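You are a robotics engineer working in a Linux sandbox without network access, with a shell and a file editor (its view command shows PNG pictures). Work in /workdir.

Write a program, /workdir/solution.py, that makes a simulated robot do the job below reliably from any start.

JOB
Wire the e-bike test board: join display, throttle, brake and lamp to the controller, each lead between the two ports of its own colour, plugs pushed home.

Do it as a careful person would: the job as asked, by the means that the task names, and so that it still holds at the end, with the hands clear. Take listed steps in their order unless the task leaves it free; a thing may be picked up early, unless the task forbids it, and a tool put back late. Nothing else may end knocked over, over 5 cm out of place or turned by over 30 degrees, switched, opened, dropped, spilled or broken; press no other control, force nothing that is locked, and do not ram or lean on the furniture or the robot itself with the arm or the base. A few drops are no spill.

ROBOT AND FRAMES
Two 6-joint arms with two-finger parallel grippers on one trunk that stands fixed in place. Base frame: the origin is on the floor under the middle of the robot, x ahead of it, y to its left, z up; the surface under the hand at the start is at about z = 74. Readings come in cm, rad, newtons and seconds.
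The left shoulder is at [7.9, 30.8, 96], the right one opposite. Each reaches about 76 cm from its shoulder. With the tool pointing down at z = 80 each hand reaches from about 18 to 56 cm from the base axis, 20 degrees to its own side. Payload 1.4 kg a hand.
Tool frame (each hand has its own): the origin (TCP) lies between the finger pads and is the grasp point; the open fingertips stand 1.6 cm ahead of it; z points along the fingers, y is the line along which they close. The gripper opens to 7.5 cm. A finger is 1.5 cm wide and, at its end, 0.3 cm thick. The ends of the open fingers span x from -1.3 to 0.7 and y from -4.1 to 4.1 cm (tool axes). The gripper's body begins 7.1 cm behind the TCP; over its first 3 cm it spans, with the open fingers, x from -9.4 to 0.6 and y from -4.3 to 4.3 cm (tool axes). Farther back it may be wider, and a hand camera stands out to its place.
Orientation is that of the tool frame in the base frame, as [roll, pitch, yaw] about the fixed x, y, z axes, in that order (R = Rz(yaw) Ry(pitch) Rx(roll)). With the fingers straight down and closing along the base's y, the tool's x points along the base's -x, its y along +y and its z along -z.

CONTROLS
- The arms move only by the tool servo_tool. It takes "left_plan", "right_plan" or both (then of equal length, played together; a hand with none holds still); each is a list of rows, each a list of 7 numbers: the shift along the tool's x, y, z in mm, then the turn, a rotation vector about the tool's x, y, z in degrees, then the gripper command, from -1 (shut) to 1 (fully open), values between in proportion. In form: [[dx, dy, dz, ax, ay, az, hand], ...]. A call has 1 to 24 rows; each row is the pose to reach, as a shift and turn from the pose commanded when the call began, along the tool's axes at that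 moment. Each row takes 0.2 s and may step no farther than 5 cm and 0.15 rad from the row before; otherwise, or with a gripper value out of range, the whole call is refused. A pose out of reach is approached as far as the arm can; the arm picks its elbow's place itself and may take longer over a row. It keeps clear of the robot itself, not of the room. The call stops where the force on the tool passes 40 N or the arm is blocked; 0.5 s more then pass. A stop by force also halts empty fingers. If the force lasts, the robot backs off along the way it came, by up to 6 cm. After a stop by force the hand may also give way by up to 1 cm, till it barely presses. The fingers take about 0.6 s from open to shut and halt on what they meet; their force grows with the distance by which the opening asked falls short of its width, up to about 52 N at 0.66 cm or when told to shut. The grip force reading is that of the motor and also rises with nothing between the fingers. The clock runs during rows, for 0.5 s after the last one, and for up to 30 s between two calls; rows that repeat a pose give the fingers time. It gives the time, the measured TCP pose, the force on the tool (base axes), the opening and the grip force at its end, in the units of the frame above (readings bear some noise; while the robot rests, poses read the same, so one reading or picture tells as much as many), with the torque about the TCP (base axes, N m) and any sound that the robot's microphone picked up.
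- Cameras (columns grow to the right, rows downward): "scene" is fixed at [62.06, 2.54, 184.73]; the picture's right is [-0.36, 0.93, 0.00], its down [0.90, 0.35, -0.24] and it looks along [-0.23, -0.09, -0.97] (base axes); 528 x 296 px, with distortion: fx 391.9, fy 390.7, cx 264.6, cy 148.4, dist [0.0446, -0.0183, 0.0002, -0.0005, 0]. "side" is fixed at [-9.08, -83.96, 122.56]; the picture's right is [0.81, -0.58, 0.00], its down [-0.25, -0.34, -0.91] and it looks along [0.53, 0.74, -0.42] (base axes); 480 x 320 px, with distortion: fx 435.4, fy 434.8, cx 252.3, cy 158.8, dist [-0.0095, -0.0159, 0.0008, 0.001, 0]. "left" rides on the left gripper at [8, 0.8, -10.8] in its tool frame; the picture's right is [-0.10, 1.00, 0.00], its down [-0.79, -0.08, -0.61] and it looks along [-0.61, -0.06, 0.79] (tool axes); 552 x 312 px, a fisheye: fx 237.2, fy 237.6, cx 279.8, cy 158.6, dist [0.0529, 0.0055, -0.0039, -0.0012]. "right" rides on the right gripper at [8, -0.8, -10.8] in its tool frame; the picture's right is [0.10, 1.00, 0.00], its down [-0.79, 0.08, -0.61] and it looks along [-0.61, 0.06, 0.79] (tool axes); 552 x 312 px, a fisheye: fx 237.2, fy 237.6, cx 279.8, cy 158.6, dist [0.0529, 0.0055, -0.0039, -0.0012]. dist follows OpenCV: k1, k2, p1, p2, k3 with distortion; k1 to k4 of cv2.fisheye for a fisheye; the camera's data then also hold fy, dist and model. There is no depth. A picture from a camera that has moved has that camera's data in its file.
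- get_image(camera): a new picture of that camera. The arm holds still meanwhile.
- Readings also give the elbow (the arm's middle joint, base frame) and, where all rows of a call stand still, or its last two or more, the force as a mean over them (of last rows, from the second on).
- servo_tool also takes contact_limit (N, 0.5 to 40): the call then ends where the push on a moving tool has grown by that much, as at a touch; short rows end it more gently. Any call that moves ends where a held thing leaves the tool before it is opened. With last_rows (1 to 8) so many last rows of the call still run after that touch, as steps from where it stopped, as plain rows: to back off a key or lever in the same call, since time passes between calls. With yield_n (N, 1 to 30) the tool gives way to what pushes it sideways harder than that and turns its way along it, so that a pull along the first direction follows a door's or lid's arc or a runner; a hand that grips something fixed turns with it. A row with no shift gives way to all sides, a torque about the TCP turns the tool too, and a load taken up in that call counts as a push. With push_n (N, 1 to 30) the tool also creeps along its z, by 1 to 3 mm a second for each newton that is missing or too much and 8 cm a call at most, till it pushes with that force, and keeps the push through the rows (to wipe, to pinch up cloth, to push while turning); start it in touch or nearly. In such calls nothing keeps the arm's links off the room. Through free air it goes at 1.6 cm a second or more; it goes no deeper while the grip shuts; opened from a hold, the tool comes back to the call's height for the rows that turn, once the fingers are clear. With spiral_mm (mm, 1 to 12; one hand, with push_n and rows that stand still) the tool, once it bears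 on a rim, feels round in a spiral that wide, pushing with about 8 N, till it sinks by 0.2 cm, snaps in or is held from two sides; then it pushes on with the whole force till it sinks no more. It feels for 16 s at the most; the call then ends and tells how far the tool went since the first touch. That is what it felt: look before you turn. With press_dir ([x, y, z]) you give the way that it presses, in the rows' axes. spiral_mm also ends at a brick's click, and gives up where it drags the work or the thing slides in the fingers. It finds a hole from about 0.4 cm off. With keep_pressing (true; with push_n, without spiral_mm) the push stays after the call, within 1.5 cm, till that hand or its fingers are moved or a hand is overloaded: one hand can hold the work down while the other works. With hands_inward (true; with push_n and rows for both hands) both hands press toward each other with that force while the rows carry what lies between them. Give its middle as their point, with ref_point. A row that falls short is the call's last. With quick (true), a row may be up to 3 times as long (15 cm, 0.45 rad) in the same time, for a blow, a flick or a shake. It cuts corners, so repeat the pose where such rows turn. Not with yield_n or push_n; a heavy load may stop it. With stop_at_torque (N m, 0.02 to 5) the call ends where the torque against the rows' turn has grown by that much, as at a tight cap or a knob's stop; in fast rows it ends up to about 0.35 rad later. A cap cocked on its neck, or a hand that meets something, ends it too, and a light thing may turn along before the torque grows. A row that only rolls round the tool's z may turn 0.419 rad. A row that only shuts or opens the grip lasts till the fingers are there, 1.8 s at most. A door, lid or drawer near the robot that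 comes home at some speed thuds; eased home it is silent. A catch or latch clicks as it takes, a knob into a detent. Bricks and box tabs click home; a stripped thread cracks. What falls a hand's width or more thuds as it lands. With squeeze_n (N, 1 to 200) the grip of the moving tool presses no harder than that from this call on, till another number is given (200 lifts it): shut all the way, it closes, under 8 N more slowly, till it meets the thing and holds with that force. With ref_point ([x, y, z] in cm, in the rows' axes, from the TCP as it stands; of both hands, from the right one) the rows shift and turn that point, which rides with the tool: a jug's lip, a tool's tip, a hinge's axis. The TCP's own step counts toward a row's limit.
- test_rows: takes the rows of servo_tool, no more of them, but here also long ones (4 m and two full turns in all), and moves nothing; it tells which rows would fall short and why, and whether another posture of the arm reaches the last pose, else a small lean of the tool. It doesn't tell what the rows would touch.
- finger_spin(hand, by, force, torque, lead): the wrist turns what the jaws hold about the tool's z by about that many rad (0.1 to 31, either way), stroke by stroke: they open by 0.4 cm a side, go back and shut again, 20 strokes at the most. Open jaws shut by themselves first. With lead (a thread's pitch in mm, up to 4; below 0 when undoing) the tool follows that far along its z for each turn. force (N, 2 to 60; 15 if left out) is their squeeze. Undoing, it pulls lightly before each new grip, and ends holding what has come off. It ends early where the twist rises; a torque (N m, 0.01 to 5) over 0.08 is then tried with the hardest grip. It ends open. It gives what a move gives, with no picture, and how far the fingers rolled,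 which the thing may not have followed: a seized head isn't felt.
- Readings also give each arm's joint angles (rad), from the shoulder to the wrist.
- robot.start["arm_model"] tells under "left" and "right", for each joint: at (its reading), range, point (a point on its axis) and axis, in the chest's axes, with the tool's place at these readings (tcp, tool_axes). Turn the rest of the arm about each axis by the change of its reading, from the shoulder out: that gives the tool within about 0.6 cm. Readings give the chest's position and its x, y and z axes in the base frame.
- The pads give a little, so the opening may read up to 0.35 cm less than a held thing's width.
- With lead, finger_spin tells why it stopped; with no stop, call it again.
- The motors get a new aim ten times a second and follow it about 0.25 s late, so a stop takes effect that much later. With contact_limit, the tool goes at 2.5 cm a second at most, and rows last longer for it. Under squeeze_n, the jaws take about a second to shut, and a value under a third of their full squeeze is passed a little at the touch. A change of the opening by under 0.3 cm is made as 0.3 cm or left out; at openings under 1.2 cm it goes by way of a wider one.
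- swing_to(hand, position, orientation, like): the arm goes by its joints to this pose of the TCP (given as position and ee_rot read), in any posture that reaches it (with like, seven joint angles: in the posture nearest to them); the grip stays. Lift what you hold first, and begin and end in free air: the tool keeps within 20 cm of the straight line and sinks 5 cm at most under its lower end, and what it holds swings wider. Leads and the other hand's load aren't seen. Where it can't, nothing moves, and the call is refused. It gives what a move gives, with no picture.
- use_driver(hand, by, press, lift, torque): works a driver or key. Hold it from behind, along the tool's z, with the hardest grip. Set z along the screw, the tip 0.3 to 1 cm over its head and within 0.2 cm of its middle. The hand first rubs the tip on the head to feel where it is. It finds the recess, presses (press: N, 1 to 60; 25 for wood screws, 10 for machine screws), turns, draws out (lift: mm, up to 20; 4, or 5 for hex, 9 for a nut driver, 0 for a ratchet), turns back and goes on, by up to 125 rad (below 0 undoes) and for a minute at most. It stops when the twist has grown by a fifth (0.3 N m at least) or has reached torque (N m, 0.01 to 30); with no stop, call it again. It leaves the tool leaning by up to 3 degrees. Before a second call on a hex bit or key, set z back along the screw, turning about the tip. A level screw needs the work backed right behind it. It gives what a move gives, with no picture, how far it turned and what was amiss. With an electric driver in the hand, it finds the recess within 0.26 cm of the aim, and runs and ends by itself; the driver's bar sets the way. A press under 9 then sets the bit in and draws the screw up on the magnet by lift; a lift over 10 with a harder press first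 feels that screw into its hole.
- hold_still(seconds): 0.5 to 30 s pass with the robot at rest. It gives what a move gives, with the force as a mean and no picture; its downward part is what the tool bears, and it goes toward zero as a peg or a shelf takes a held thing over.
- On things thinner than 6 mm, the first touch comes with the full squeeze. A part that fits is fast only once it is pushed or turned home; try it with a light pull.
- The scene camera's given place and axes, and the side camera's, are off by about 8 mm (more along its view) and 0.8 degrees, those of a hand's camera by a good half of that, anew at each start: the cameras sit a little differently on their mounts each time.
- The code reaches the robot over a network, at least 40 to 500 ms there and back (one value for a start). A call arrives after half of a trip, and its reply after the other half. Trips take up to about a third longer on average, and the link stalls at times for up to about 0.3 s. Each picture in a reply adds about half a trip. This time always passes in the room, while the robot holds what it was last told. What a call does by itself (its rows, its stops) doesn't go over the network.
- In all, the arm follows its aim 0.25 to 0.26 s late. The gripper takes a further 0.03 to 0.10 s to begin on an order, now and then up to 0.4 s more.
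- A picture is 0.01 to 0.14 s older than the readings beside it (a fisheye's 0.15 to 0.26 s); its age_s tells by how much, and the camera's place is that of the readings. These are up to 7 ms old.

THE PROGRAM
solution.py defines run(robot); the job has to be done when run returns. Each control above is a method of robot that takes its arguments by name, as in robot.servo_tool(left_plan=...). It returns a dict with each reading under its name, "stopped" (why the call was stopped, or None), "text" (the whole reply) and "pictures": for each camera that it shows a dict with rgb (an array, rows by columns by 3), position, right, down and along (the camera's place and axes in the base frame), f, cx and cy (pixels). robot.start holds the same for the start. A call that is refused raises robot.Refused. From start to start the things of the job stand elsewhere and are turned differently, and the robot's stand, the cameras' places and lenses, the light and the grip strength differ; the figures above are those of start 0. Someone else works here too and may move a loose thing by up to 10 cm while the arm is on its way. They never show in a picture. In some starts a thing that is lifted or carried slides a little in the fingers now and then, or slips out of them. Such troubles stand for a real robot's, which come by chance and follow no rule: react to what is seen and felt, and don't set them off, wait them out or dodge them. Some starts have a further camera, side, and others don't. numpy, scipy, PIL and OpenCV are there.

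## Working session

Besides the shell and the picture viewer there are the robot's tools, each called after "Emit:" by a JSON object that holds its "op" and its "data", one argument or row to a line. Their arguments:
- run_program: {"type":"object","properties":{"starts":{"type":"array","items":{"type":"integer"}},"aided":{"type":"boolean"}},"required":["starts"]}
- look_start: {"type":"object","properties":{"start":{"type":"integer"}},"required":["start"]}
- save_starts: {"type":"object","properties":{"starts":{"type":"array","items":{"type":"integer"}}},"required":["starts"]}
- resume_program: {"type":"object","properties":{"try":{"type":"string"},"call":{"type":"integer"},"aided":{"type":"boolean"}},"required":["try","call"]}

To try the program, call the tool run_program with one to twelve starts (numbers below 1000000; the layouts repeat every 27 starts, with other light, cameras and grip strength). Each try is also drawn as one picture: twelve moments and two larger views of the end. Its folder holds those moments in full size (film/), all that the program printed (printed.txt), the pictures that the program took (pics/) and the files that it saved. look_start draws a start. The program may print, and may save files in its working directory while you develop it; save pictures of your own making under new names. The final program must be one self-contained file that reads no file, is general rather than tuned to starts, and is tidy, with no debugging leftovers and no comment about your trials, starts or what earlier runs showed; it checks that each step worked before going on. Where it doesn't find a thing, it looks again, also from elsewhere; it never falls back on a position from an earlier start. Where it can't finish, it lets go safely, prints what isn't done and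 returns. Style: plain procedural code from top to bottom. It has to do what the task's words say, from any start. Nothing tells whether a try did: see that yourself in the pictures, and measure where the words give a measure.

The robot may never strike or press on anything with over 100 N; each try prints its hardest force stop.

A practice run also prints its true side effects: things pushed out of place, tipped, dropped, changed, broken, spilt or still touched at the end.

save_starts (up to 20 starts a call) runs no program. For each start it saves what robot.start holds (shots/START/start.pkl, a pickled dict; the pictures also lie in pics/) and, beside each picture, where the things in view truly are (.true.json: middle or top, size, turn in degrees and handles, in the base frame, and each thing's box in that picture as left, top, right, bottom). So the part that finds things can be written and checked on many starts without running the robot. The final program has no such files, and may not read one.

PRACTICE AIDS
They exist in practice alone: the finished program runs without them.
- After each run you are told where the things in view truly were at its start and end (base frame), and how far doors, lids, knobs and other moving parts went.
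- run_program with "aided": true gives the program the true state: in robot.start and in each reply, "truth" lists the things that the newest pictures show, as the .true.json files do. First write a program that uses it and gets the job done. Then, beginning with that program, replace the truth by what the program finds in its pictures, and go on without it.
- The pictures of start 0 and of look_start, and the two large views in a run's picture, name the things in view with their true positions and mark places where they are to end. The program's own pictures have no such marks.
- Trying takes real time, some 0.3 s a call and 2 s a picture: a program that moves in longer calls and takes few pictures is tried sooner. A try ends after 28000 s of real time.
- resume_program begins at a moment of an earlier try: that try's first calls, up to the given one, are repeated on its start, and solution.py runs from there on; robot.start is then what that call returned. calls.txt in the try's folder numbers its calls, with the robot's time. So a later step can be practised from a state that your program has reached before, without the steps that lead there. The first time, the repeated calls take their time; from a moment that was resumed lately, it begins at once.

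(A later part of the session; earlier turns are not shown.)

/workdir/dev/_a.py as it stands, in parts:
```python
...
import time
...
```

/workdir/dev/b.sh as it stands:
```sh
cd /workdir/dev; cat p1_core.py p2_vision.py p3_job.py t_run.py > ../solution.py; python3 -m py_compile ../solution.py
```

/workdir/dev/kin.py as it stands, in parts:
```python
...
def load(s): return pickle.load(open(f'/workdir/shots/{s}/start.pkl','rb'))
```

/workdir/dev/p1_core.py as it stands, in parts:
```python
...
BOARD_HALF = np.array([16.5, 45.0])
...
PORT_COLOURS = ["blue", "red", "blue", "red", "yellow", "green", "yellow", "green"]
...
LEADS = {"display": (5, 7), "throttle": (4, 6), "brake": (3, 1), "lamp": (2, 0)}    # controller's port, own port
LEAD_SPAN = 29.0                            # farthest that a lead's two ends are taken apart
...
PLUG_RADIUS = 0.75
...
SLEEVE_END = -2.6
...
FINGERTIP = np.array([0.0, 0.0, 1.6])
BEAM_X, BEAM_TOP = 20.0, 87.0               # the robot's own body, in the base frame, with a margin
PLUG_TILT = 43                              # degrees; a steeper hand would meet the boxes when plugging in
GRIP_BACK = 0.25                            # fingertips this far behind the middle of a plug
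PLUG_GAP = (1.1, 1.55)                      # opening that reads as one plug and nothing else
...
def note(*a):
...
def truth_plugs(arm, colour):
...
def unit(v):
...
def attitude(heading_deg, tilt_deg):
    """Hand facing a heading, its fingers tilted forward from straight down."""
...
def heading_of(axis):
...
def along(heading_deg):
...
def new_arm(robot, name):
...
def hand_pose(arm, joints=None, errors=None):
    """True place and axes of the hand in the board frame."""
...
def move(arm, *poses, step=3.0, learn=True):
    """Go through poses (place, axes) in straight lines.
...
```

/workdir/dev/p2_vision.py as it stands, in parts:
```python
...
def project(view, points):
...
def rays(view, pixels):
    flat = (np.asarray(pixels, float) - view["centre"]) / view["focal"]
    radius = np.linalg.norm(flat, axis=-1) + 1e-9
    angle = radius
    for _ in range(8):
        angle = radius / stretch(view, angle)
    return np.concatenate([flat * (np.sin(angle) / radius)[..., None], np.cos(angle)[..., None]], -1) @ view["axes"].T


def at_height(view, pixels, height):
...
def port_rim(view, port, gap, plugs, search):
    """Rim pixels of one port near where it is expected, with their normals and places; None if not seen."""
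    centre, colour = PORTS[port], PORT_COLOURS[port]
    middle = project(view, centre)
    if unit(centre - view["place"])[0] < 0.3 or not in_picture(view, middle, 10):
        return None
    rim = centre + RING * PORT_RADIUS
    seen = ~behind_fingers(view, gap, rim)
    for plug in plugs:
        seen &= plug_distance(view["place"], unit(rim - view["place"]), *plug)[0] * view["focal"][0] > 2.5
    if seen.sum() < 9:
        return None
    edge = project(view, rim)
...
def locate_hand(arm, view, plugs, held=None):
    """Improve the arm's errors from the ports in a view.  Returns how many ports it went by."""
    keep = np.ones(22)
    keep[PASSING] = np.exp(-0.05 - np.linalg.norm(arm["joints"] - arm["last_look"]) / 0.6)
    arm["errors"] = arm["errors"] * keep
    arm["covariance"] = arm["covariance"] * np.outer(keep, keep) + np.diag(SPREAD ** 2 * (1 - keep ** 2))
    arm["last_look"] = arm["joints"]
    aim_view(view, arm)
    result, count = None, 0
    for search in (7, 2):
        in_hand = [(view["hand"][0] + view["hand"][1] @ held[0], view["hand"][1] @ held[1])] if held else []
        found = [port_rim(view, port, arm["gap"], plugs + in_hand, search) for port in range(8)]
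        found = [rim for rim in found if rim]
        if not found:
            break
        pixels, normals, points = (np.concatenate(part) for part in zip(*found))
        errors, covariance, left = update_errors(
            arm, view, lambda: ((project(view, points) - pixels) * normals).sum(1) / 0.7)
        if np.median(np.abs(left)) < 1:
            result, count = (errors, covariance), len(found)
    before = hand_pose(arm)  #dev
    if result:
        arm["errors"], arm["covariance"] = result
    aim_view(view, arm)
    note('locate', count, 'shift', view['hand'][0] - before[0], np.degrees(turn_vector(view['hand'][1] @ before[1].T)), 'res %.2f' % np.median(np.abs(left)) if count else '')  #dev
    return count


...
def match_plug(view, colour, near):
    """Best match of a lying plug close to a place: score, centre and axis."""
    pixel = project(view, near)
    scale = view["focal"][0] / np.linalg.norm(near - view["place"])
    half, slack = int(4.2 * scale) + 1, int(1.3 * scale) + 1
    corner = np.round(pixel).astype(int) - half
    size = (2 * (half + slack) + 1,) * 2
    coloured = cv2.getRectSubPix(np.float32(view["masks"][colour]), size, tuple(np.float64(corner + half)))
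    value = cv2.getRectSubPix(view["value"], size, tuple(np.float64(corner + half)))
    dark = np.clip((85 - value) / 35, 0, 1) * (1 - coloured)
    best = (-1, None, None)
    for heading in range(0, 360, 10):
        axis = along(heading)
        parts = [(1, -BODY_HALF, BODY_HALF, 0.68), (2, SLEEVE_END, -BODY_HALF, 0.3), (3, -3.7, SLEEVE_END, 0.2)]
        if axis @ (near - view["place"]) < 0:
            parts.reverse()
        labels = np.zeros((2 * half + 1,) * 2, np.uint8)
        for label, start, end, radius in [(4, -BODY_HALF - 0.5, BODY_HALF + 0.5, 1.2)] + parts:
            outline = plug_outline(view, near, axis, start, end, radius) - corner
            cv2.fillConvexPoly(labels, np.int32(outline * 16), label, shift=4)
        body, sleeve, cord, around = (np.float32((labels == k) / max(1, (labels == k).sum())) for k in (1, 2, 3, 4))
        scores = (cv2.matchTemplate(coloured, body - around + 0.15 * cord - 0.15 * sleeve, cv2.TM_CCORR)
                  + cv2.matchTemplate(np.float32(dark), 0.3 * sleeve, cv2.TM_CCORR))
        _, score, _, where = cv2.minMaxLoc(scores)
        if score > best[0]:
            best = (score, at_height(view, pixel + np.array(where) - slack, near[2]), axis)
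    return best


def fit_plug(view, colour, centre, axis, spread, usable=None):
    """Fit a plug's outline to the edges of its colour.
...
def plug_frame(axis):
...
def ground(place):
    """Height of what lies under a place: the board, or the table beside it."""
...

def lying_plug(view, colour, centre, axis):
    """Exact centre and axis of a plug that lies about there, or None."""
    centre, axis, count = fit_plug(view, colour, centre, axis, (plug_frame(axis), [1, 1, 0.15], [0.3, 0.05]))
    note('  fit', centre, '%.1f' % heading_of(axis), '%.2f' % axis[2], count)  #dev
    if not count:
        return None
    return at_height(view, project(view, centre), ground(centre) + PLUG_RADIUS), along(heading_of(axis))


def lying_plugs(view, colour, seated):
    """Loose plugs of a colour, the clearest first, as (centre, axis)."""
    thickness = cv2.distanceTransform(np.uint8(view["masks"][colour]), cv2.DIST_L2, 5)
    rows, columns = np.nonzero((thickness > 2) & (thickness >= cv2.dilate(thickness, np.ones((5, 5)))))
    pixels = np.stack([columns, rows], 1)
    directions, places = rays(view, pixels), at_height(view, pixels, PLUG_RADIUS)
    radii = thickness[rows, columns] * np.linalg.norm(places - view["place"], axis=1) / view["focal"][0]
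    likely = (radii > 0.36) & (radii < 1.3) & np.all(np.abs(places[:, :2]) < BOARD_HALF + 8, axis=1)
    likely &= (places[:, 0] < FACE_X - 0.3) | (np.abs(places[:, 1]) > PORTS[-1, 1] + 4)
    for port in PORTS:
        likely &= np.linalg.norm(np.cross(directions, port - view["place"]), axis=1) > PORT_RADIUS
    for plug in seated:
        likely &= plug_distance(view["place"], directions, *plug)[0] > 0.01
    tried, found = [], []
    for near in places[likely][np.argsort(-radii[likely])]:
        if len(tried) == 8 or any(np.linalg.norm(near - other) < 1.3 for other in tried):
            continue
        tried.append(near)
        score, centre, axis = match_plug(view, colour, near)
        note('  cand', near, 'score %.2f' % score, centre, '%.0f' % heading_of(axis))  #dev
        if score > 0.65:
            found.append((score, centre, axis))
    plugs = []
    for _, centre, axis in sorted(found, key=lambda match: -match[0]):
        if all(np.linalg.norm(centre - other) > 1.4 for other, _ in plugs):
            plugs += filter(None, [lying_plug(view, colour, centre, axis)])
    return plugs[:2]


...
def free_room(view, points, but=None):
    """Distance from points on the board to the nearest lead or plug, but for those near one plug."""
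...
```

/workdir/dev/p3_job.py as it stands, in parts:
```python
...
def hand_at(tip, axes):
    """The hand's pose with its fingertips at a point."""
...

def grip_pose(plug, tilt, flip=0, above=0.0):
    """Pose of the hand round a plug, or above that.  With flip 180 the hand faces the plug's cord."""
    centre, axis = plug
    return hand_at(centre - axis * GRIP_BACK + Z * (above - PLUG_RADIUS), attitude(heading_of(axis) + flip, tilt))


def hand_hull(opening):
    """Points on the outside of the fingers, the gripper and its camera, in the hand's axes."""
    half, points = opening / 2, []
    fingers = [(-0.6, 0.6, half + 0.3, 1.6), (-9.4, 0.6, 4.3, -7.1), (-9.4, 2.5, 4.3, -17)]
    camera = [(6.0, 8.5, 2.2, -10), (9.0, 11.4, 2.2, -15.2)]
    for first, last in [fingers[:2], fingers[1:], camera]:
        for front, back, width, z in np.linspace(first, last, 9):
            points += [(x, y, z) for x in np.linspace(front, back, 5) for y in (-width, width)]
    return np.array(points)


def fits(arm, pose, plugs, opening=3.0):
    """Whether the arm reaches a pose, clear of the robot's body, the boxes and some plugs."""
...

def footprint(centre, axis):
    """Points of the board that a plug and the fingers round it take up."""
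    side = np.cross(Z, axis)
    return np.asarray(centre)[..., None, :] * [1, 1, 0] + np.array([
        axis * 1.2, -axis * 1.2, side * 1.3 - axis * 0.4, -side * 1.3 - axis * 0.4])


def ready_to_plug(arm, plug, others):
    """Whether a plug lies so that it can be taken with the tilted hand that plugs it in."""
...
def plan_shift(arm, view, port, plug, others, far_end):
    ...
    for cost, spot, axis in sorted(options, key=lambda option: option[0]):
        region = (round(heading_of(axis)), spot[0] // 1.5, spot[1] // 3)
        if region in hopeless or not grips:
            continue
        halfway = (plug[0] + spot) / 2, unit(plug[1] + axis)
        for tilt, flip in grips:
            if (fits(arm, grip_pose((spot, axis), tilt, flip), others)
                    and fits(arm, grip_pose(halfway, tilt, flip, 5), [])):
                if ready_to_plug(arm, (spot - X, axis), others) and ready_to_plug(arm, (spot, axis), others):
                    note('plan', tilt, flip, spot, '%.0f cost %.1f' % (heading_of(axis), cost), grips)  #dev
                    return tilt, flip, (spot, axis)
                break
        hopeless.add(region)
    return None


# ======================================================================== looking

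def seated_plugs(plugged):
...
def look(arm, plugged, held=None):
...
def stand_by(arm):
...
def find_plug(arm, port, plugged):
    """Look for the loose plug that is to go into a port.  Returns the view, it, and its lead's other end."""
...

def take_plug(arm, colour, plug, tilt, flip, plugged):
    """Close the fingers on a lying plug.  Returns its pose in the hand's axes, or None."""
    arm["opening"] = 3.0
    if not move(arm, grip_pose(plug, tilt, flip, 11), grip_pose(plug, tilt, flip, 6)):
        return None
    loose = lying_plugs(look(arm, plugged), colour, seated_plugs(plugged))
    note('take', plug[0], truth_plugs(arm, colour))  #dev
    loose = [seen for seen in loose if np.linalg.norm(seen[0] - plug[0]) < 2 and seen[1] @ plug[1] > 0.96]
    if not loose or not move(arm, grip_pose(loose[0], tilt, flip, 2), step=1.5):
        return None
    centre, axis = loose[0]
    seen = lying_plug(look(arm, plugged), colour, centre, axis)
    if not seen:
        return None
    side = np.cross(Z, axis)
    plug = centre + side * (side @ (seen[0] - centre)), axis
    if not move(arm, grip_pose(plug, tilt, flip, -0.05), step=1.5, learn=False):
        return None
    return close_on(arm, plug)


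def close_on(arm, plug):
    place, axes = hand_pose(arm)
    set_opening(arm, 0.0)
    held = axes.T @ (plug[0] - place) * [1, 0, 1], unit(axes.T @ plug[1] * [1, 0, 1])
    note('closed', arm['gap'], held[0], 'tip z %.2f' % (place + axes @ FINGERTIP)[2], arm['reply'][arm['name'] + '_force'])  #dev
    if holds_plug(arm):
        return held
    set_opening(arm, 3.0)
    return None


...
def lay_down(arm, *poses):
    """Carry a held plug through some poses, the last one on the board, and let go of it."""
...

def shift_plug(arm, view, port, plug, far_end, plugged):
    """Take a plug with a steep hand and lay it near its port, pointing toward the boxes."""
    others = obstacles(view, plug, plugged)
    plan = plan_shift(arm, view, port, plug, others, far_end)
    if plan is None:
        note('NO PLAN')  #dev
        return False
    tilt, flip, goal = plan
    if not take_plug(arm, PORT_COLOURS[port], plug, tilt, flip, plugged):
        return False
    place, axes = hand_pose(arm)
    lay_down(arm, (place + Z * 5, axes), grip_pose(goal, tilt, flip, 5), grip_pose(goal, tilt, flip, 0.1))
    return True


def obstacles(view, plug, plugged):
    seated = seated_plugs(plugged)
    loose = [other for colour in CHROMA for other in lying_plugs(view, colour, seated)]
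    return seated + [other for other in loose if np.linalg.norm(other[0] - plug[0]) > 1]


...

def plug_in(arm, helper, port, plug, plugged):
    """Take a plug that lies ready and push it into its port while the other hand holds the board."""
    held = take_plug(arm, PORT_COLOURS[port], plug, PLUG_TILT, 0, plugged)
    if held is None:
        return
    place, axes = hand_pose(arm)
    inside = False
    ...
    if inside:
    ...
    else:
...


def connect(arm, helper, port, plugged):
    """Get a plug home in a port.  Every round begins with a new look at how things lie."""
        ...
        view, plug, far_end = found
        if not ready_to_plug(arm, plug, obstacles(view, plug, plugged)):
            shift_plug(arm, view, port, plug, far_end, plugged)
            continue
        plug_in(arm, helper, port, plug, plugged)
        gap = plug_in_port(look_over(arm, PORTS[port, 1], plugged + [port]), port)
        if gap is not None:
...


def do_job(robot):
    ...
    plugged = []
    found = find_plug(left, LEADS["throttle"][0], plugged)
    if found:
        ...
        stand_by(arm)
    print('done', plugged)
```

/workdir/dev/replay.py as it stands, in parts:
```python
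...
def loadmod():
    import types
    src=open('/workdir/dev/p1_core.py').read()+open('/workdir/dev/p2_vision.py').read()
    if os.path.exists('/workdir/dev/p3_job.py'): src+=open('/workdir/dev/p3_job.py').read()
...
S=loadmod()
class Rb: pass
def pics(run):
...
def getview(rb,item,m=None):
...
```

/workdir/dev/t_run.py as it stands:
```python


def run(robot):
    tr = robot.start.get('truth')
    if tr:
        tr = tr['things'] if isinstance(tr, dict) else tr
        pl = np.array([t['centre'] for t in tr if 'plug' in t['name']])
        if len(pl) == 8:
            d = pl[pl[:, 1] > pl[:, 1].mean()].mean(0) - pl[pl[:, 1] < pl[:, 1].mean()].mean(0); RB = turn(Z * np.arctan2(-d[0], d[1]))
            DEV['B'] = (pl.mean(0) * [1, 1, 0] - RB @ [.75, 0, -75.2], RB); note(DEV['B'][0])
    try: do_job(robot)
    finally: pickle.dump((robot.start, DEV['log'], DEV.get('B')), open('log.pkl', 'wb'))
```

```bash
cd /workdir; cat $(ls -d runs/* | tail -1)/notes.txt | cut -c1-600 | sed 's/np.float64//g'
```

```text
[0 0] [45.3  -5.47 75.2 ]
[2 3] every row is in reach
[2 3] 0 0 0 [(0, False), (0, False)]
[3 4] 0 0 12 [((27.0), True), ((17.0), True)]
[4 5] 0 0 25 [((31.0), True), ((19.0), True)]
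[5 6] 0 0 43 [((32.0), True), ((33.0), True)]
[6 8] 0 30 43 [((31.0), True), ((31.0), True)]
[7 9] 0 -55 43 [((25.0), True), ((25.0), True)]
[8 10] 0 -65 25 [((23.0), True), ((22.0), True)]
[9 12] 0 60 0 [((21.0), True), ((21.0), True)]
[10 14] 0 -90 0 [((22.0), True), ((21.0), True)]
[11 15] 0 -135 0 [((27.0), True), ((24.0), True)]
[12 17] 18 0 -12 [(0, False), (0, False)]
[13 18] 18 0 0 [(0, False), (0, False)]
[14 19] 18 0 12 [((27.0), True), ((17.0), True)]
[15 20] 18 0 25 [((31.0), True), ((21.0), True)]
[16 22] 18 0 43 [((32.0), True), ((33.0), True)]
[17 23] 18 30 43 [((31.0), True), ((31.0), True)]
[18 24] 18 -55 43 [((25.0), True), ((25.0), True)]
[19 26] 18 -65 25 [((23.0), True), ((22.0), True)]
[20 27] 18 60 0 [((21.0), True), ((21.0), True)]
[21 29] 18 -90 0 [((22.0), True), ((21.0), True)]
[22 30] 18 -135 0 [((27.0), True), ((24.0), True)]
[23 32] 38 0 -12 [(0, False), (0, False)]
[24 33] 38 0 0 [((18.0), True), (0, False)]
[25 34] 38 0 12 [((27.0), True), ((17.0), True)]
[26 35] 38 0 25 [((31.0), True), ((23.0), True)]
[27 37] 38 0 43 [((32.0), True), ((33.0), True)]
[28 38] 38 30 43 [((31.0), True), ((31.0), True)]
[29 39] 38 -55 43 [((24.0), True), ((24.0), True)]
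[30 40] 38 -65 25 [((23.0), True), ((22.0), True)]
[31 42] 38 60 0 [((21.0), True), ((21.0), True)]
[32 44] 38 -90 0 [((22.0), True), ((21.0), True)]
```

```bash
cd /workdir/dev; python3 - <<'EOF'
s=open('p3_job.py').read()
s=s.replace("camera = [(6.0, 8.5, 2.2, -10), (9.0, 11.4, 2.2, -15.2)]","camera = [(6.0, 8.5, 1.2, -10), (6.0, 8.5, 1.2, -12)]")
s=s.replace("""ready_to_plug(arm, (spot - X, axis), others) and ready_to_plug(arm, (spot, axis), others):""","""all(ready_to_plug(arm, (spot + X * astray, axis), others) for astray in (-1, 1)):""")
open('p3_job.py','w').write(s)
s=open('p1_core.py').read()
s=s.replace("BEAM_X, BEAM_TOP = 20.0, 87.0 ","BEAM_X, BEAM_TOP = 19.0, 86.0 ")
open('p1_core.py','w').write(s)
EOF
python3 _a.py; sh b.sh
```

```text
4 0.6720929145812988
False
plan 12 0 [ 0.5  11.13  0.75] 0 cost -4.5 [(12, 0), (0, 0), (-12, 0), (25, 0), (12, 180), (0, 180), (25, 180)]
(12, 0, (array([ 0.5 , 11.13,  0.75]), array([1., 0., 0.]))) 0.7370576858520508
4 0.6567208766937256
False
plan 12 0 [0.5  6.71 0.75] 0 cost -4.6 [(12, 0), (0, 0), (-12, 0), (25, 0), (12, 180), (0, 180), (25, 180)]
(12, 0, (array([0.5 , 6.71, 0.75]), array([1., 0., 0.]))) 0.719477653503418
```

Emit:
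{"op": "run_program", "data": {
  "starts": [12],
  "aided": true
}}

```text
start 12: the program ran to its end; ended at 151 s after 74 calls; force stops 0; side effects: none; picture: runs/020_start12/film.png
truly, at the start (base frame, cm): green lead middle [40.0, 30.2, 75.5]; green plug middle [43.4, 40.6, 75.9], turned -1.0 degrees; green plug middle [36.9, 40.6, 75.9], turned -1.0 degrees; yellow lead middle [39.7, 7.7, 75.5]; yellow plug middle [43.1, 18.1, 75.9], turned -1.0 degrees; yellow plug middle [36.6, 18.2, 75.9], turned -1.0 degrees; red lead middle [39.5, -8.3, 75.5]; red plug middle [42.7, -18.7, 75.9], turned 179.0 degrees; red plug middle [36.2, -18.6, 75.9], turned 179.0 degrees; blue lead middle [39.3, -30.7, 75.5]; blue plug middle [42.4, -41.2, 75.9], turned 179.0 degrees; blue plug middle [35.9, -41.1, 75.9], turned 179.0 degrees; e-bike test board middle [38.9, -0.2, 81.9], turned -91.0 degrees; carton leaflet middle [68.9, 23.0, 87.3], turned -90.0 degrees; derailleur leaflet middle [68.9, -23.0, 87.3], turned -90.0 degrees
truly, at the end (base frame, cm): green lead middle [37.0, 22.3, 76.3]; green plug middle [40.0, 10.6, 76.6], turned -113.0 degrees; green plug middle [34.9, 39.7, 75.9], turned -173.0 degrees; yellow lead middle [34.5, 5.6, 76.7]; yellow plug middle [40.2, 6.9, 76.0], turned -100.0 degrees; yellow plug middle [34.5, 17.8, 75.9], turned -175.0 degrees; red lead middle [39.5, -8.3, 75.5]; red plug middle [42.7, -18.7, 75.9], turned 179.0 degrees; red plug middle [36.2, -18.6, 75.9], turned 179.0 degrees; blue lead middle [39.3, -30.7, 75.5]; blue plug middle [42.4, -41.2, 75.9], turned 179.0 degrees; blue plug middle [35.9, -41.1, 75.9], turned 179.0 degrees; e-bike test board middle [38.9, -0.2, 81.9], turned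 -91.0 degrees; carton leaflet middle [68.9, 23.0, 87.3], turned -90.0 degrees; derailleur leaflet middle [68.9, -23.0, 87.3], turned -90.0 degrees
Not done: display 5
```

```bash
cd /workdir; grep -v "cand\|  fit\|locate" $(ls -d runs/* | tail -1)/notes.txt | cut -c1-220 | head -120
```

```text
[0 0] [38.9  -0.25 75.2 ]
[4 6] tips [214.75 123.75 342.75 135.25] [  6.88  -0.67 -10.08] [0.04]
[6 9] board 9 7 [38.66  0.4  75.31  0.01] 0.35379870132916835
[12 19] tips [224.25 144.25 349.12 132.75] [  7.54   0.36 -10.09] [0.09]
[14 22] board 9 8 [38.27 -0.73 75.27 -0.03] 0.32230087832061827
[20 33] plan 12 0 [0.5  5.71 0.75] 0 cost -4.7 [(12, 0), (0, 0), (-12, 0), (25, 0), (12, 180), (0, 180), (-12, 180), (25, 180)]
[22 39] take [ 4.07 18.44  0.75] TRUE [ 3.98 18.4   0.7 ]-1.0/90 [-2.52 18.43  0.7 ]-1.0/90
[26 46] closed 1.36 [-0.4  0.   0.9] tip z -0.01 [0.0, -0.4, -0.5]
[29 55] === PORT 5
[32 60] plan 12 0 [ 0.5  11.13  0.75] 0 cost -5.0 [(12, 0), (0, 0), (-12, 0), (25, 0), (12, 180), (0, 180), (-12, 180)]
[34 67] take [ 4.1  41.    0.75] TRUE [ 4.02 40.9   0.7 ]-1.0/90 [-2.48 40.83  0.7 ]-1.0/90
[38 74] closed 1.36 [-0.35  0.    0.84] tip z -0.07 [-1.1, -1.2, -0.5]
[41 84] === PORT 5
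[44 89] plan 12 0 [ 0.   12.13  0.75] 0 cost -4.9 [(12, 0)]
[46 94] take [ 2.28 10.66  0.75] TRUE [ 0.97 10.87  1.4 ]-113.0/60 [-4.47 39.9   0.7 ]-173.0/90
[46 94] === PORT 5
[49 99] plan 12 0 [ 0.   12.13  0.75] 0 cost -4.9 [(12, 0)]
[51 104] take [ 2.21 10.69  0.75] TRUE [ 0.97 10.87  1.4 ]-113.0/60 [-4.47 39.9   0.7 ]-173.0/90
[51 104] === PORT 5
[54 110] plan 12 0 [ 0.   12.13  0.75] 0 cost -4.9 [(12, 0)]
[56 115] take [ 2.17 10.64  0.75] TRUE [ 0.97 10.87  1.4 ]-113.0/60 [-4.47 39.9   0.7 ]-173.0/90
[56 115] === PORT 5
[59 120] plan 12 0 [ 0.   12.13  0.75] 0 cost -4.9 [(12, 0)]
[61 125] take [ 2.27 10.68  0.75] TRUE [ 0.97 10.87  1.4 ]-113.0/60 [-4.47 39.9   0.7 ]-173.0/90
[61 125] === PORT 5
[64 130] plan 12 0 [ 0.   12.13  0.75] 0 cost -4.9 [(12, 0)]
[66 135] take [ 2.29 10.65  0.75] TRUE [ 0.97 10.87  1.4 ]-113.0/60 [-4.47 39.9   0.7 ]-173.0/90
[66 135] === PORT 5
[69 140] plan 12 0 [ 0.   12.13  0.75] 0 cost -4.9 [(12, 0)]
[71 146] take [ 2.3  10.72  0.75] TRUE [ 0.97 10.87  1.4 ]-113.0/60 [-4.47 39.9   0.7 ]-173.0/90
[71 146] === PORT 5
[74 151] NO PLAN
```

```bash
cd /workdir; d=runs/020_start12; ls $d/pics | grep png | tr '\n' ' '; f=$(ls $d/pics/*left.png | sed -n '5,14p'); python3 dev/mont.py v/a.png $f -c 3 -s 1
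```

```text
000_left.png 000_right.png 000_scene.png 000_side.png 005_right.png 007_right.png 010_right.png 015_left.png 018_left.png 020_left.png 025_left.png 028_left.png 030_left.png 041_left.png 044_left.png 046_left.png 057_left.png 060_left.png 064_left.png 066_left.png 070_left.png 073_left.png 076_left.png 079_left.png 082_left.png 085_left.png 088_left.png 091_left.png 094_left.png 
```

View /workdir/v/a.png

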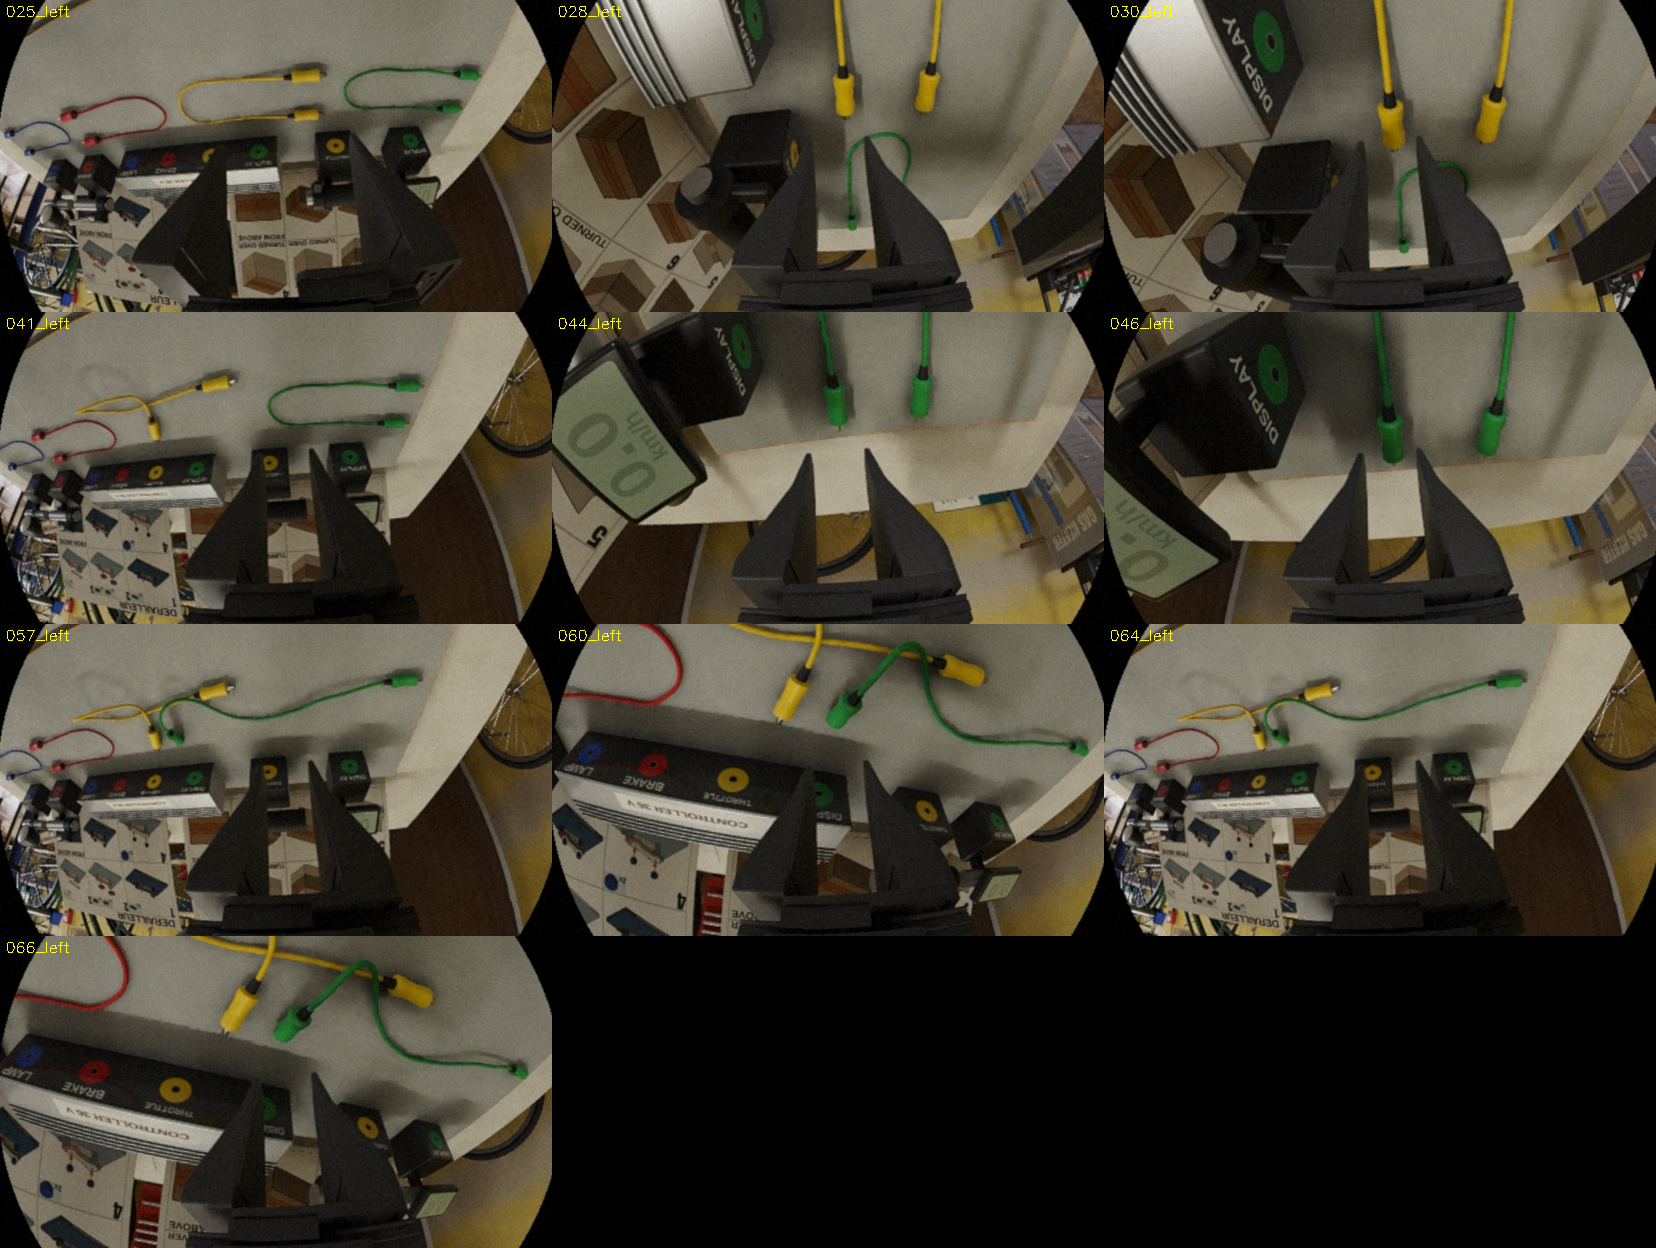

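```bash
cd /workdir/dev; cat reach2.py | head -20; cat > _a.py <<'EOF'
from replay import *
import json
def board(s):
    tr=json.load(open(f'../shots/{s}/pics/000_scene.true.json')) if os.path.exists(f'../shots/{s}/pics/000_scene.true.json') else None
    return tr
import reach2
EOF
ls ../shots/0 ../shots/0/pics
```

```text
import sys,json,glob; from e2 import *
from kin import load
class Rb: pass
def board(s):
    T={}
    for f in glob.glob(f'../shots/{s}/pics/*.true.json'):
        for x in json.load(open(f))['things']:
            if 'plug' in x['name']: T[tuple(x['centre'])]=x
    pl=np.array(list(T)); d=pl[pl[:,1]>pl[:,1].mean()].mean(0)-pl[pl[:,1]<pl[:,1].mean()].mean(0); yaw=np.degrees(np.arctan2(-d[0],d[1]))
    RB=turn(Z*np.radians(yaw)); return pl.mean(0)*[1,1,0]-RB@[.75,0,0],yaw
if __name__=='__main__':
  for s in range(27):
    rb=Rb();rb.start=load(s);B,yaw=board(s);RB=turn(Z*np.radians(yaw));A={n:new_arm(rb,n) for n in ('left','right')}
    def mg(a,u,v,z,yw,rolls=(0,)):
        best=-99
        for r in rolls:
            q,e=solve(a,B+RB@[u,v,z],RB@attitude(yw,37,r),np.array([0,.7,1.7,.4,1.57,0]))
            m=np.degrees(min((q-a['limits'][0]).min(),(a['limits'][1]-q).min(),q[2]-.35)) if e<.05 else -e*3
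            best=max(best,m)
        return int(best)
../shots/0:
pics
start.pkl

../shots/0/pics:
000_left.json
000_left.png
000_left.true.json
000_right.json
000_right.png
000_right.true.json
000_scene.json
000_scene.png
000_scene.true.json
000_side.json
000_side.png
000_side.true.json
```

```bash
cd /workdir/dev; cat > _a.py <<'EOF'
from replay import *
from reach2 import board
X,Y,Z=np.eye(3)
for s in range(27):
    rb=Rb(); rb.start=pickle.load(open(f'../shots/{s}/start.pkl','rb')); B,yaw=board(s)
    A={n:S.new_arm(rb,n) for n in ('left','right')}
    for a in A.values(): a['errors'][:4]=[B[0],B[1],75.2,np.radians(yaw)]
    out=[]
    for n,sd in (('left',1),('right',-1)):
        for x,y in ((4,40.9),(-4.5,40),(4,18.4),(-4.4,17.8)):
            ok=[h for h in range(90,20,-3) if S.fits(A[n],S.grip_pose((np.array([x,sd*y,.75]),S.along(sd*h)),43),[])]
            out.append(ok[0] if ok else 0)
    print(s,B[:2].round(),round(yaw),out)
EOF
python3 _a.py
```

```text
0 [ 42. -10.] -1 [90, 90, 69, 60, 90, 90, 90, 84]
1 [46.  0.] 0 [90, 90, 81, 75, 90, 90, 81, 72]
2 [44. -4.] 2 [90, 90, 72, 63, 90, 90, 87, 81]
3 [45. -5.] 0 [90, 90, 75, 66, 90, 90, 87, 81]
4 [47. -1.] 0 [90, 90, 81, 75, 90, 90, 81, 75]
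5 [ 39. -10.] 0 [90, 87, 63, 54, 90, 90, 90, 84]
6 [48.  5.] 1 [90, 90, 87, 81, 90, 90, 75, 69]
7 [43. -5.] 0 [90, 90, 72, 63, 90, 90, 84, 78]
8 [43. -9.] 1 [90, 90, 66, 57, 90, 90, 90, 87]
9 [44.  6.] -1 [90, 90, 87, 81, 90, 90, 72, 63]
10 [47. -6.] -2 [90, 90, 78, 69, 90, 90, 84, 81]
11 [40. -5.] 0 [90, 90, 69, 60, 90, 90, 84, 75]
12 [39. -0.] -1 [90, 90, 75, 66, 90, 90, 75, 66]
13 [45. -0.] 1 [90, 90, 78, 72, 90, 90, 81, 75]
14 [43.  5.] 0 [90, 90, 84, 78, 90, 90, 72, 66]
15 [39. -9.] -1 [90, 90, 66, 57, 90, 90, 90, 81]
16 [42.  0.] 1 [90, 90, 78, 69, 90, 90, 78, 72]
17 [39.  6.] 1 [90, 90, 81, 75, 90, 90, 69, 60]
18 [ 38. -10.] -2 [90, 90, 66, 57, 90, 90, 87, 78]
19 [45. -5.] 0 [90, 90, 75, 66, 90, 90, 87, 81]
20 [39. -0.] 1 [90, 90, 75, 63, 90, 90, 78, 69]
21 [38.  1.] 3 [90, 90, 72, 63, 90, 90, 75, 69]
22 [42. -9.] 0 [90, 90, 69, 60, 90, 90, 90, 84]
23 [40.  5.] -1 [90, 90, 84, 75, 90, 90, 69, 60]
24 [41.  5.] 2 [90, 90, 81, 75, 90, 90, 72, 66]
25 [42.  5.] -5 [90, 90, 90, 84, 90, 90, 66, 57]
26 [42.  5.] -1 [90, 90, 84, 78, 90, 90, 72, 63]
```

```bash
cd /workdir/dev; grep -n "^\[4[36] " ../runs/020_start12/notes.txt | cut -c1-150 | head -30; python3 - <<'EOF'
s=open('p2_vision.py').read()
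a=s.index('def lying_plug(');b=s.index('def lying_plugs')
s=s[:a]+'''def lying_plug(view, colour, centre, axis):
    """Exact centre and axis of a plug that rests about there, or None.  Its cord may hold its back up."""
    for _ in range(2):
        centre, axis, count = fit_plug(view, colour, centre, axis, (plug_frame(axis), [1, 1, 0.15], [0.3, 0.15]))
        if not count:
            return None
        height = PLUG_RADIUS * np.hypot(*axis[:2]) + 1.45 * abs(axis[2]) if abs(axis[2]) > 0.12 else PLUG_RADIUS
        centre = at_height(view, project(view, centre), ground(centre) + height)
    note('  fit', centre, '%.1f' % heading_of(axis), 'pitch %.1f' % np.degrees(np.arcsin(axis[2])), count)  #dev
    return centre, axis if abs(axis[2]) > 0.12 else along(heading_of(axis))


'''+s[b:]
open('p2_vision.py','w').write(s)
EOF
cat > _a.py <<'EOF'
from replay import *
S.note=lambda *a: print('    ',*a) if 'fit' in a[0] or 'cand' in a[0] and 0 else None
for run,ns in (('020_start12',(20,22,24,31,34,36,43,46,51)),('013_start12',(18,20,22))):
    rb,P,B=pics('../runs/'+run)
    for n in ns:
        if n not in P: print(n,'?',list(P)); continue
        a,v=getview(rb,P[n]); S.locate_hand(a,v,[]); print(run,n,v['place'])
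        for col in ('green','yellow'): S.lying_plugs(v,col,[])
EOF
python3 _a.py
```

```text
155:[46 94] locate 5 shift [-0.   -0.07 -0.09] [0.16 0.08 0.1 ] res 0.15
156:[46 94]   cand [-4.59 40.94  0.75] score 1.09 [-4.46 39.63  0.75] 100
157:[46 94]   cand [ 1.98 10.89  0.75] score 1.01 [ 2.09 10.85  0.75] -20
158:[46 94]   fit [-4.43 39.88  0.7 ] 96.6 -0.02 41
159:[46 94]   fit [ 1.49 10.87  1.17] -18.5 -0.04 56
160:[46 94] take [ 2.28 10.66  0.75] TRUE [ 0.97 10.87  1.4 ]-113.0/60 [-4.47 39.9   0.7 ]-173.0/90
161:[46 94] === PORT 5
020_start12 20 [-19.34  16.4   23.48]
       fit [ 4.09 41.07  0.75] 84.6 pitch -6.3 43
       fit [-2.45 40.98  0.75] 87.7 pitch -1.8 43
       fit [-2.46 18.45  0.75] 89.3 pitch -0.4 72
       fit [ 4.07 18.44  0.75] 90.8 pitch 1.0 62
020_start12 22 [ 4.05  8.05 16.  ]
       fit [ 4.15 40.49  0.75] 89.4 pitch -3.5 33
       fit [-2.42 18.46  0.75] 91.2 pitch -3.2 96
       fit [ 4.08 18.44  0.75] 89.5 pitch -4.2 93
020_start12 24 [ 3.66  8.34 12.16]
       fit [ 4.11 40.13  0.75] 89.5 pitch -4.2 30
       fit [-2.41 18.38  0.75] 90.5 pitch -1.3 105
       fit [ 4.06 18.37  0.75] 89.9 pitch -2.4 109
       fit [-23.98  51.38  -0.07] -56.4 pitch -16.6 21
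31 ? [4, 6, 8, 12, 14, 16, 20, 22, 24, 32, 34, 36, 44, 46, 49, 51, 54, 56, 59, 61, 64, 66, 69, 71, 74]
020_start12 34 [ 3.31 30.92 15.83]
       fit [ 4.09 41.04  0.75] 89.4 pitch -2.0 95
       fit [-2.43 41.06  0.75] 90.1 pitch -0.7 94
020_start12 36 [ 3.62 30.87 11.92]
       fit [ 4.09 41.03  0.75] 89.9 pitch -0.6 105
       fit [-2.44 41.05  0.75] 89.9 pitch 0.3 105
43 ? [4, 6, 8, 12, 14, 16, 20, 22, 24, 32, 34, 36, 44, 46, 49, 51, 54, 56, 59, 61, 64, 66, 69, 71, 74]
020_start12 46 [-7.15  7.15 15.75]
       fit [-4.44 39.78  0.75] 96.6 pitch -1.2 41
       fit [ 1.1  10.92  1.36] -5.4 pitch -29.2 78
       fit [1.34 7.17 0.75] -13.0 pitch -5.0 95
       fit [-4.56 17.98  0.75] 95.3 pitch -2.4 94
       fit [-2.98  7.35  0.99] -178.1 pitch 10.0 15
       fit [-4.55  3.69  1.12] -12.1 pitch 15.9 25
020_start12 51 [-7.06  6.64 15.47]
       fit [ 1.11 10.92  1.37] -4.8 pitch -29.8 77
       fit [-4.44 39.62  0.75] 97.2 pitch -1.1 33
       fit [1.34 7.17 0.75] -12.9 pitch -4.9 96
       fit [-4.55 17.97  0.75] 95.2 pitch -2.6 92
       fit [-2.91  7.38  0.98] -175.8 pitch 9.6 14
       fit [-4.43  4.13  1.11] -6.6 pitch 15.7 25
013_start12 18 [-19.79  30.33  23.38]
       fit [ 3.78 40.91  1.04] 104.9 pitch 12.4 53
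       fit [-2.64 40.92  0.98] 82.8 pitch -9.3 60
       fit [ 3.71 18.55  1.11] 107.4 pitch 15.3 53
       fit [-2.75 18.62  1.1 ] 101.8 pitch 14.8 61
013_start12 20 [ 4.03 27.69  9.08]
       fit [ 3.63 41.17  0.75] 89.8 pitch -0.2 88
       fit [-2.84 41.26  0.75] 90.0 pitch 0.4 83
013_start12 22 [ 3.38 27.67  6.  ]
       fit [ 3.59 41.02  0.75] 89.9 pitch 0.3 82
       fit [-2.88 41.21  0.75] 90.5 pitch 0.6 81
```

```bash
cd /workdir/dev; python3 - <<'EOF'
s=open('p2_vision.py').read()
a=s.index('def lying_plug(');b=s.index('def lying_plugs')
s=s[:a]+'''def lying_plug(view, colour, centre, axis):
    """Exact centre and axis of a plug that rests about there, or None.

    Its cord may hold its back up; that can be measured only from close by and in line with it.
    """
    sight = centre - view["place"]
    in_line = np.linalg.norm(sight) < 23 and abs(along(heading_of(sight)) @ along(heading_of(axis))) > 0.8
    for _ in range(2 if in_line else 1):
        spread = plug_frame(axis), [1, 1, 0.15], [0.3, 0.15 if in_line else 0.01]
        centre, axis, count = fit_plug(view, colour, centre, axis, spread)
        note('  fit', centre, '%.1f' % heading_of(axis), 'pitch %.1f' % np.degrees(np.arcsin(axis[2])), count, '%.1f' % (count * np.linalg.norm(sight) / view["focal"][0]))  #dev
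        if count < 3.5 * view["focal"][0] / np.linalg.norm(sight):
            return None
        axis = axis if abs(axis[2]) > 0.13 else along(heading_of(axis))
        height = PLUG_RADIUS * np.hypot(*axis[:2]) + 1.45 * abs(axis[2])
        centre = at_height(view, project(view, centre), ground(centre) + height)
    return centre, axis


'''+s[b:]
s=s.replace('''    for search in (7, 2):
        in_hand''','''    for search in (7, 18, 2):
        if search == 18 and result:
            continue
        in_hand''').replace('''        if not found:
            break
        pixels, normals''','''        if not found:
            continue
        pixels, normals''').replace("[0] < 0.3 or not in_picture","[0] < 0.25 or not in_picture")
open('p2_vision.py','w').write(s)

s=open('p3_job.py').read()
a=s.index('def grip_pose');b=s.index('def hand_hull')
s=s[:a]+'''def grip_pose(plug, grip, above=0.0):
    """Pose of the hand round a plug, or above that.  A grip is the hand's tilt and turn from the plug, in degrees."""
    (centre, axis), (tilt, twist) = plug, grip
    tilt = tilt + np.degrees(np.arcsin(axis[2])) * np.cos(np.radians(twist))
    tip = centre - plug_frame(axis) @ [GRIP_BACK, 0, PLUG_RADIUS]
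    return hand_at(tip + Z * above, attitude(heading_of(axis) + twist, tilt))


def grip_opening(grip):
    return 3.0 + 2.5 * abs(np.sin(np.radians(grip[1])))


'''+s[b:]
a=s.index('def footprint');b=s.index('# ======================================================================== looking')
s=s[:a]+'''def can_grip(arm, plug, grip, others):
    return all(fits(arm, grip_pose(plug, grip, above), others, grip_opening(grip)) for above in (0, 6))


def plugging_grip(arm, plug, others, most_twist):
    """A grip with the tilted hand that plugs in, or None.  Closing fingers turn a plug that lies a little askew."""
    heading = heading_of(plug[1])
    for twist in range(0, most_twist + 1, 4):
        grip = PLUG_TILT, -twist * np.sign(heading)
        if abs(heading) - twist < 110 and can_grip(arm, plug, grip, others):
            return grip
    return None


def plan_shift(arm, view, colour, plug, others, far_end):
    """A steep grip on a plug, and the least move that lays it ready for plugging in; or None.

    The springy cords rise and tip their plugs the more, the farther they are bent from how they lie.
    """
    grips = [(tilt, twist) for twist in (0, 180) for tilt in (12, 0, -12, 25)]
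    grips = [grip for grip in grips if can_grip(arm, plug, grip, others)]
    spots = np.array([[x, plug[0][1] + y, PLUG_RADIUS] for x in np.arange(-8, 4.1, 0.5) for y in range(-14, 15)])
    spots = spots[np.abs(spots[:, 1]) < BOARD_HALF[1] - 3]
    options = []
    for heading in range(-90, 91, 10):
        axis = along(heading)
        side, turned = np.cross(Z, axis), np.degrees(np.arccos(np.clip(axis @ plug[1], -1, 1)))
        footprint = np.array([axis * 1.2, -axis * 1.2, side * 1.3 - axis * 0.4, -side * 1.3 - axis * 0.4])
        room = free_room(view, spots[:, None] * [1, 1, 0] + footprint, (colour, plug[0])).min(1)
        costs = 0.3 * np.linalg.norm(spots - plug[0], axis=1) + turned / 30 - 2.5 * np.minimum(room, 1.6)
        if far_end:
            span = np.linalg.norm(spots + axis * SLEEVE_END - (far_end[0] + far_end[1] * SLEEVE_END), axis=1)
            costs += np.maximum(span - LEAD_SPAN, 0)
        options += [(cost, spot, heading) for cost, spot in zip(costs, spots) if turned < 150]
    hopeless = set()
    for cost, spot, heading in sorted(options, key=lambda option: option[0]):
        region, goal = (heading, spot[0] // 1.5, spot[1] // 3), (spot, along(heading))
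        if region in hopeless:
            continue
        hopeless.add(region)
        if all(plugging_grip(arm, (spot + X * astray, goal[1]), others, 0) for astray in (-0.7, 0.7)):
            halfway = (plug[0] + spot) / 2, unit(plug[1] + goal[1])
            for grip in grips:
                if can_grip(arm, goal, grip, others) and fits(arm, grip_pose(halfway, grip, 5), []):
                    note('plan', grip, spot, heading, 'cost %.1f' % cost, grips)  #dev
                    return grip, goal
    return None


'''+s[b:]
a=s.index('def take_plug');b=s.index('def close_on')
s=s[:a]+'''def take_plug(arm, colour, plug, grip, plugged):
    """Close the fingers on a lying plug.  Returns its pose in the hand's axes, or None."""
    arm["opening"], heights = grip_opening(grip), (11, 6.5)
    for _ in range(3):
        if not move(arm, *(grip_pose(plug, grip, above) for above in heights)):
            return None
        expected, loose = plug, lying_plugs(look(arm, plugged), colour, seated_plugs(plugged))
        loose = [seen for seen in loose if np.linalg.norm(seen[0] - expected[0]) < 2.5]
        note('take', grip, expected[0], loose[:1], truth_plugs(arm, colour))  #dev
        if not loose:
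            return None
        plug, heights = loose[0], (6.5,)
        if plug[1] @ expected[1] > 0.99:
            break
        if not can_grip(arm, plug, grip, seated_plugs(plugged)):
            return None
    if not move(arm, grip_pose(plug, grip, 2.2), step=1.5):
        return None
    seen = lying_plug(look(arm, plugged), colour, *plug)
    if not seen:
        return None
    side = plug_frame(plug[1])[:, 1]
    plug = plug[0] + side * (side @ (seen[0] - plug[0])), plug[1]
    if not move(arm, grip_pose(plug, grip, -0.1), step=1.5, learn=False):
        return None
    return close_on(arm, plug)


'''+s[b:]
a=s.index('def shift_plug');b=s.index('def obstacles')
s=s[:a]+'''def shift_plug(arm, colour, plug, plan, plugged):
    """Take a plug with a steep hand and lay it where it can be taken for plugging in."""
    grip, goal = plan
    if take_plug(arm, colour, plug, grip, plugged):
        place, axes = hand_pose(arm)
        lift = np.clip(np.linalg.norm(goal[0] - plug[0]), 1.5, 5)
        lay_down(arm, (place + Z * lift, axes), grip_pose(goal, grip, lift), grip_pose(goal, grip))


'''+s[b:]
s=s.replace('''def plug_in(arm, helper, port, plug, plugged):''','''def plug_in(arm, helper, port, plug, grip, plugged):''').replace("take_plug(arm, PORT_COLOURS[port], plug, PLUG_TILT, 0, plugged)","take_plug(arm, PORT_COLOURS[port], plug, grip, plugged)")
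s=s.replace('''        if not ready_to_plug(arm, plug, obstacles(view, plug, plugged)):
            shift_plug(arm, view, port, plug, far_end, plugged)
            continue
        plug_in(arm, helper, port, plug, plugged)
''','''        others = obstacles(view, plug, plugged)
        grip = plugging_grip(arm, plug, others, 20)
        if grip is None:
            plan = plan_shift(arm, view, PORT_COLOURS[port], plug, others, far_end)
            if plan is None:
                note('NO PLAN')  #dev
                return False
            shift_plug(arm, PORT_COLOURS[port], plug, plan, plugged)
            continue
        plug_in(arm, helper, port, plug, grip, plugged)
''')
a=s.index('''    found = find_plug(left, LEADS''');b=s.index("    print('done'")
s=s[:a]+'''    for arm, helper, ports in ((left, right, (4, 5, 7, 6)), (right, left, (3, 1, 2, 0))):
        for port in ports:
            if not connect(arm, helper, port, plugged):
                print("Not done:", port)
                return
        stand_by(arm)
'''+s[b:]
s=s.replace("for _ in range(8):\n        note('=== PORT'","for _ in range(4):\n        note('=== PORT'")
open('p3_job.py','w').write(s)
s=open('p1_core.py').read()
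s=s.replace("GRIP_BACK = 0.25 ","GRIP_BACK = 0.3  ")
open('p1_core.py','w').write(s)
EOF
sh b.sh
```

```text
(no output)
```

Emit:
{"op": "run_program", "data": {
  "starts": [12],
  "aided": true
}}

```text
start 12: the program ran to its end; ended at 201 s after 110 calls; force stops 0; side effects: eb yellow lead b is still touched; picture: runs/021_start12/film.png
truly, at the start (base frame, cm): green lead middle [40.0, 30.2, 75.5]; green plug middle [43.4, 40.6, 75.9], turned -1.0 degrees; green plug middle [36.9, 40.6, 75.9], turned -1.0 degrees; yellow lead middle [39.7, 7.7, 75.5]; yellow plug middle [43.1, 18.1, 75.9], turned -1.0 degrees; yellow plug middle [36.6, 18.2, 75.9], turned -1.0 degrees; red lead middle [39.5, -8.3, 75.5]; red plug middle [42.7, -18.7, 75.9], turned 179.0 degrees; red plug middle [36.2, -18.6, 75.9], turned 179.0 degrees; blue lead middle [39.3, -30.7, 75.5]; blue plug middle [42.4, -41.2, 75.9], turned 179.0 degrees; blue plug middle [35.9, -41.1, 75.9], turned 179.0 degrees; e-bike test board middle [38.9, -0.2, 81.9], turned -91.0 degrees; carton leaflet middle [68.9, 23.0, 87.3], turned -90.0 degrees; derailleur leaflet middle [68.9, -23.0, 87.3], turned -90.0 degrees
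truly, at the end (base frame, cm): green lead middle [40.0, 30.2, 75.5]; green plug middle [43.4, 40.6, 75.9], turned -1.0 degrees; green plug middle [36.9, 40.6, 75.9], turned -1.0 degrees; yellow lead middle [36.2, 5.1, 77.3]; yellow plug middle [45.8, 3.4, 78.3], turned -91.0 degrees; yellow plug middle [35.5, 18.5, 76.0], turned 177.0 degrees; red lead middle [39.5, -8.3, 75.5]; red plug middle [42.6, -18.7, 75.9], turned 179.0 degrees; red plug middle [36.1, -18.6, 75.9], turned 179.0 degrees; blue lead middle [39.3, -30.7, 75.5]; blue plug middle [42.4, -41.2, 75.9], turned 179.0 degrees; blue plug middle [35.9, -41.1, 75.9], turned 179.0 degrees; e-bike test board middle [38.9, -0.3, 81.9], turned -91.0 degrees; carton leaflet middle [68.9, 23.0, 87.3], turned -90.0 degrees; derailleur leaflet middle [68.9, -23.0, 87.3], turned -90.0 degrees
Not done: 4
```

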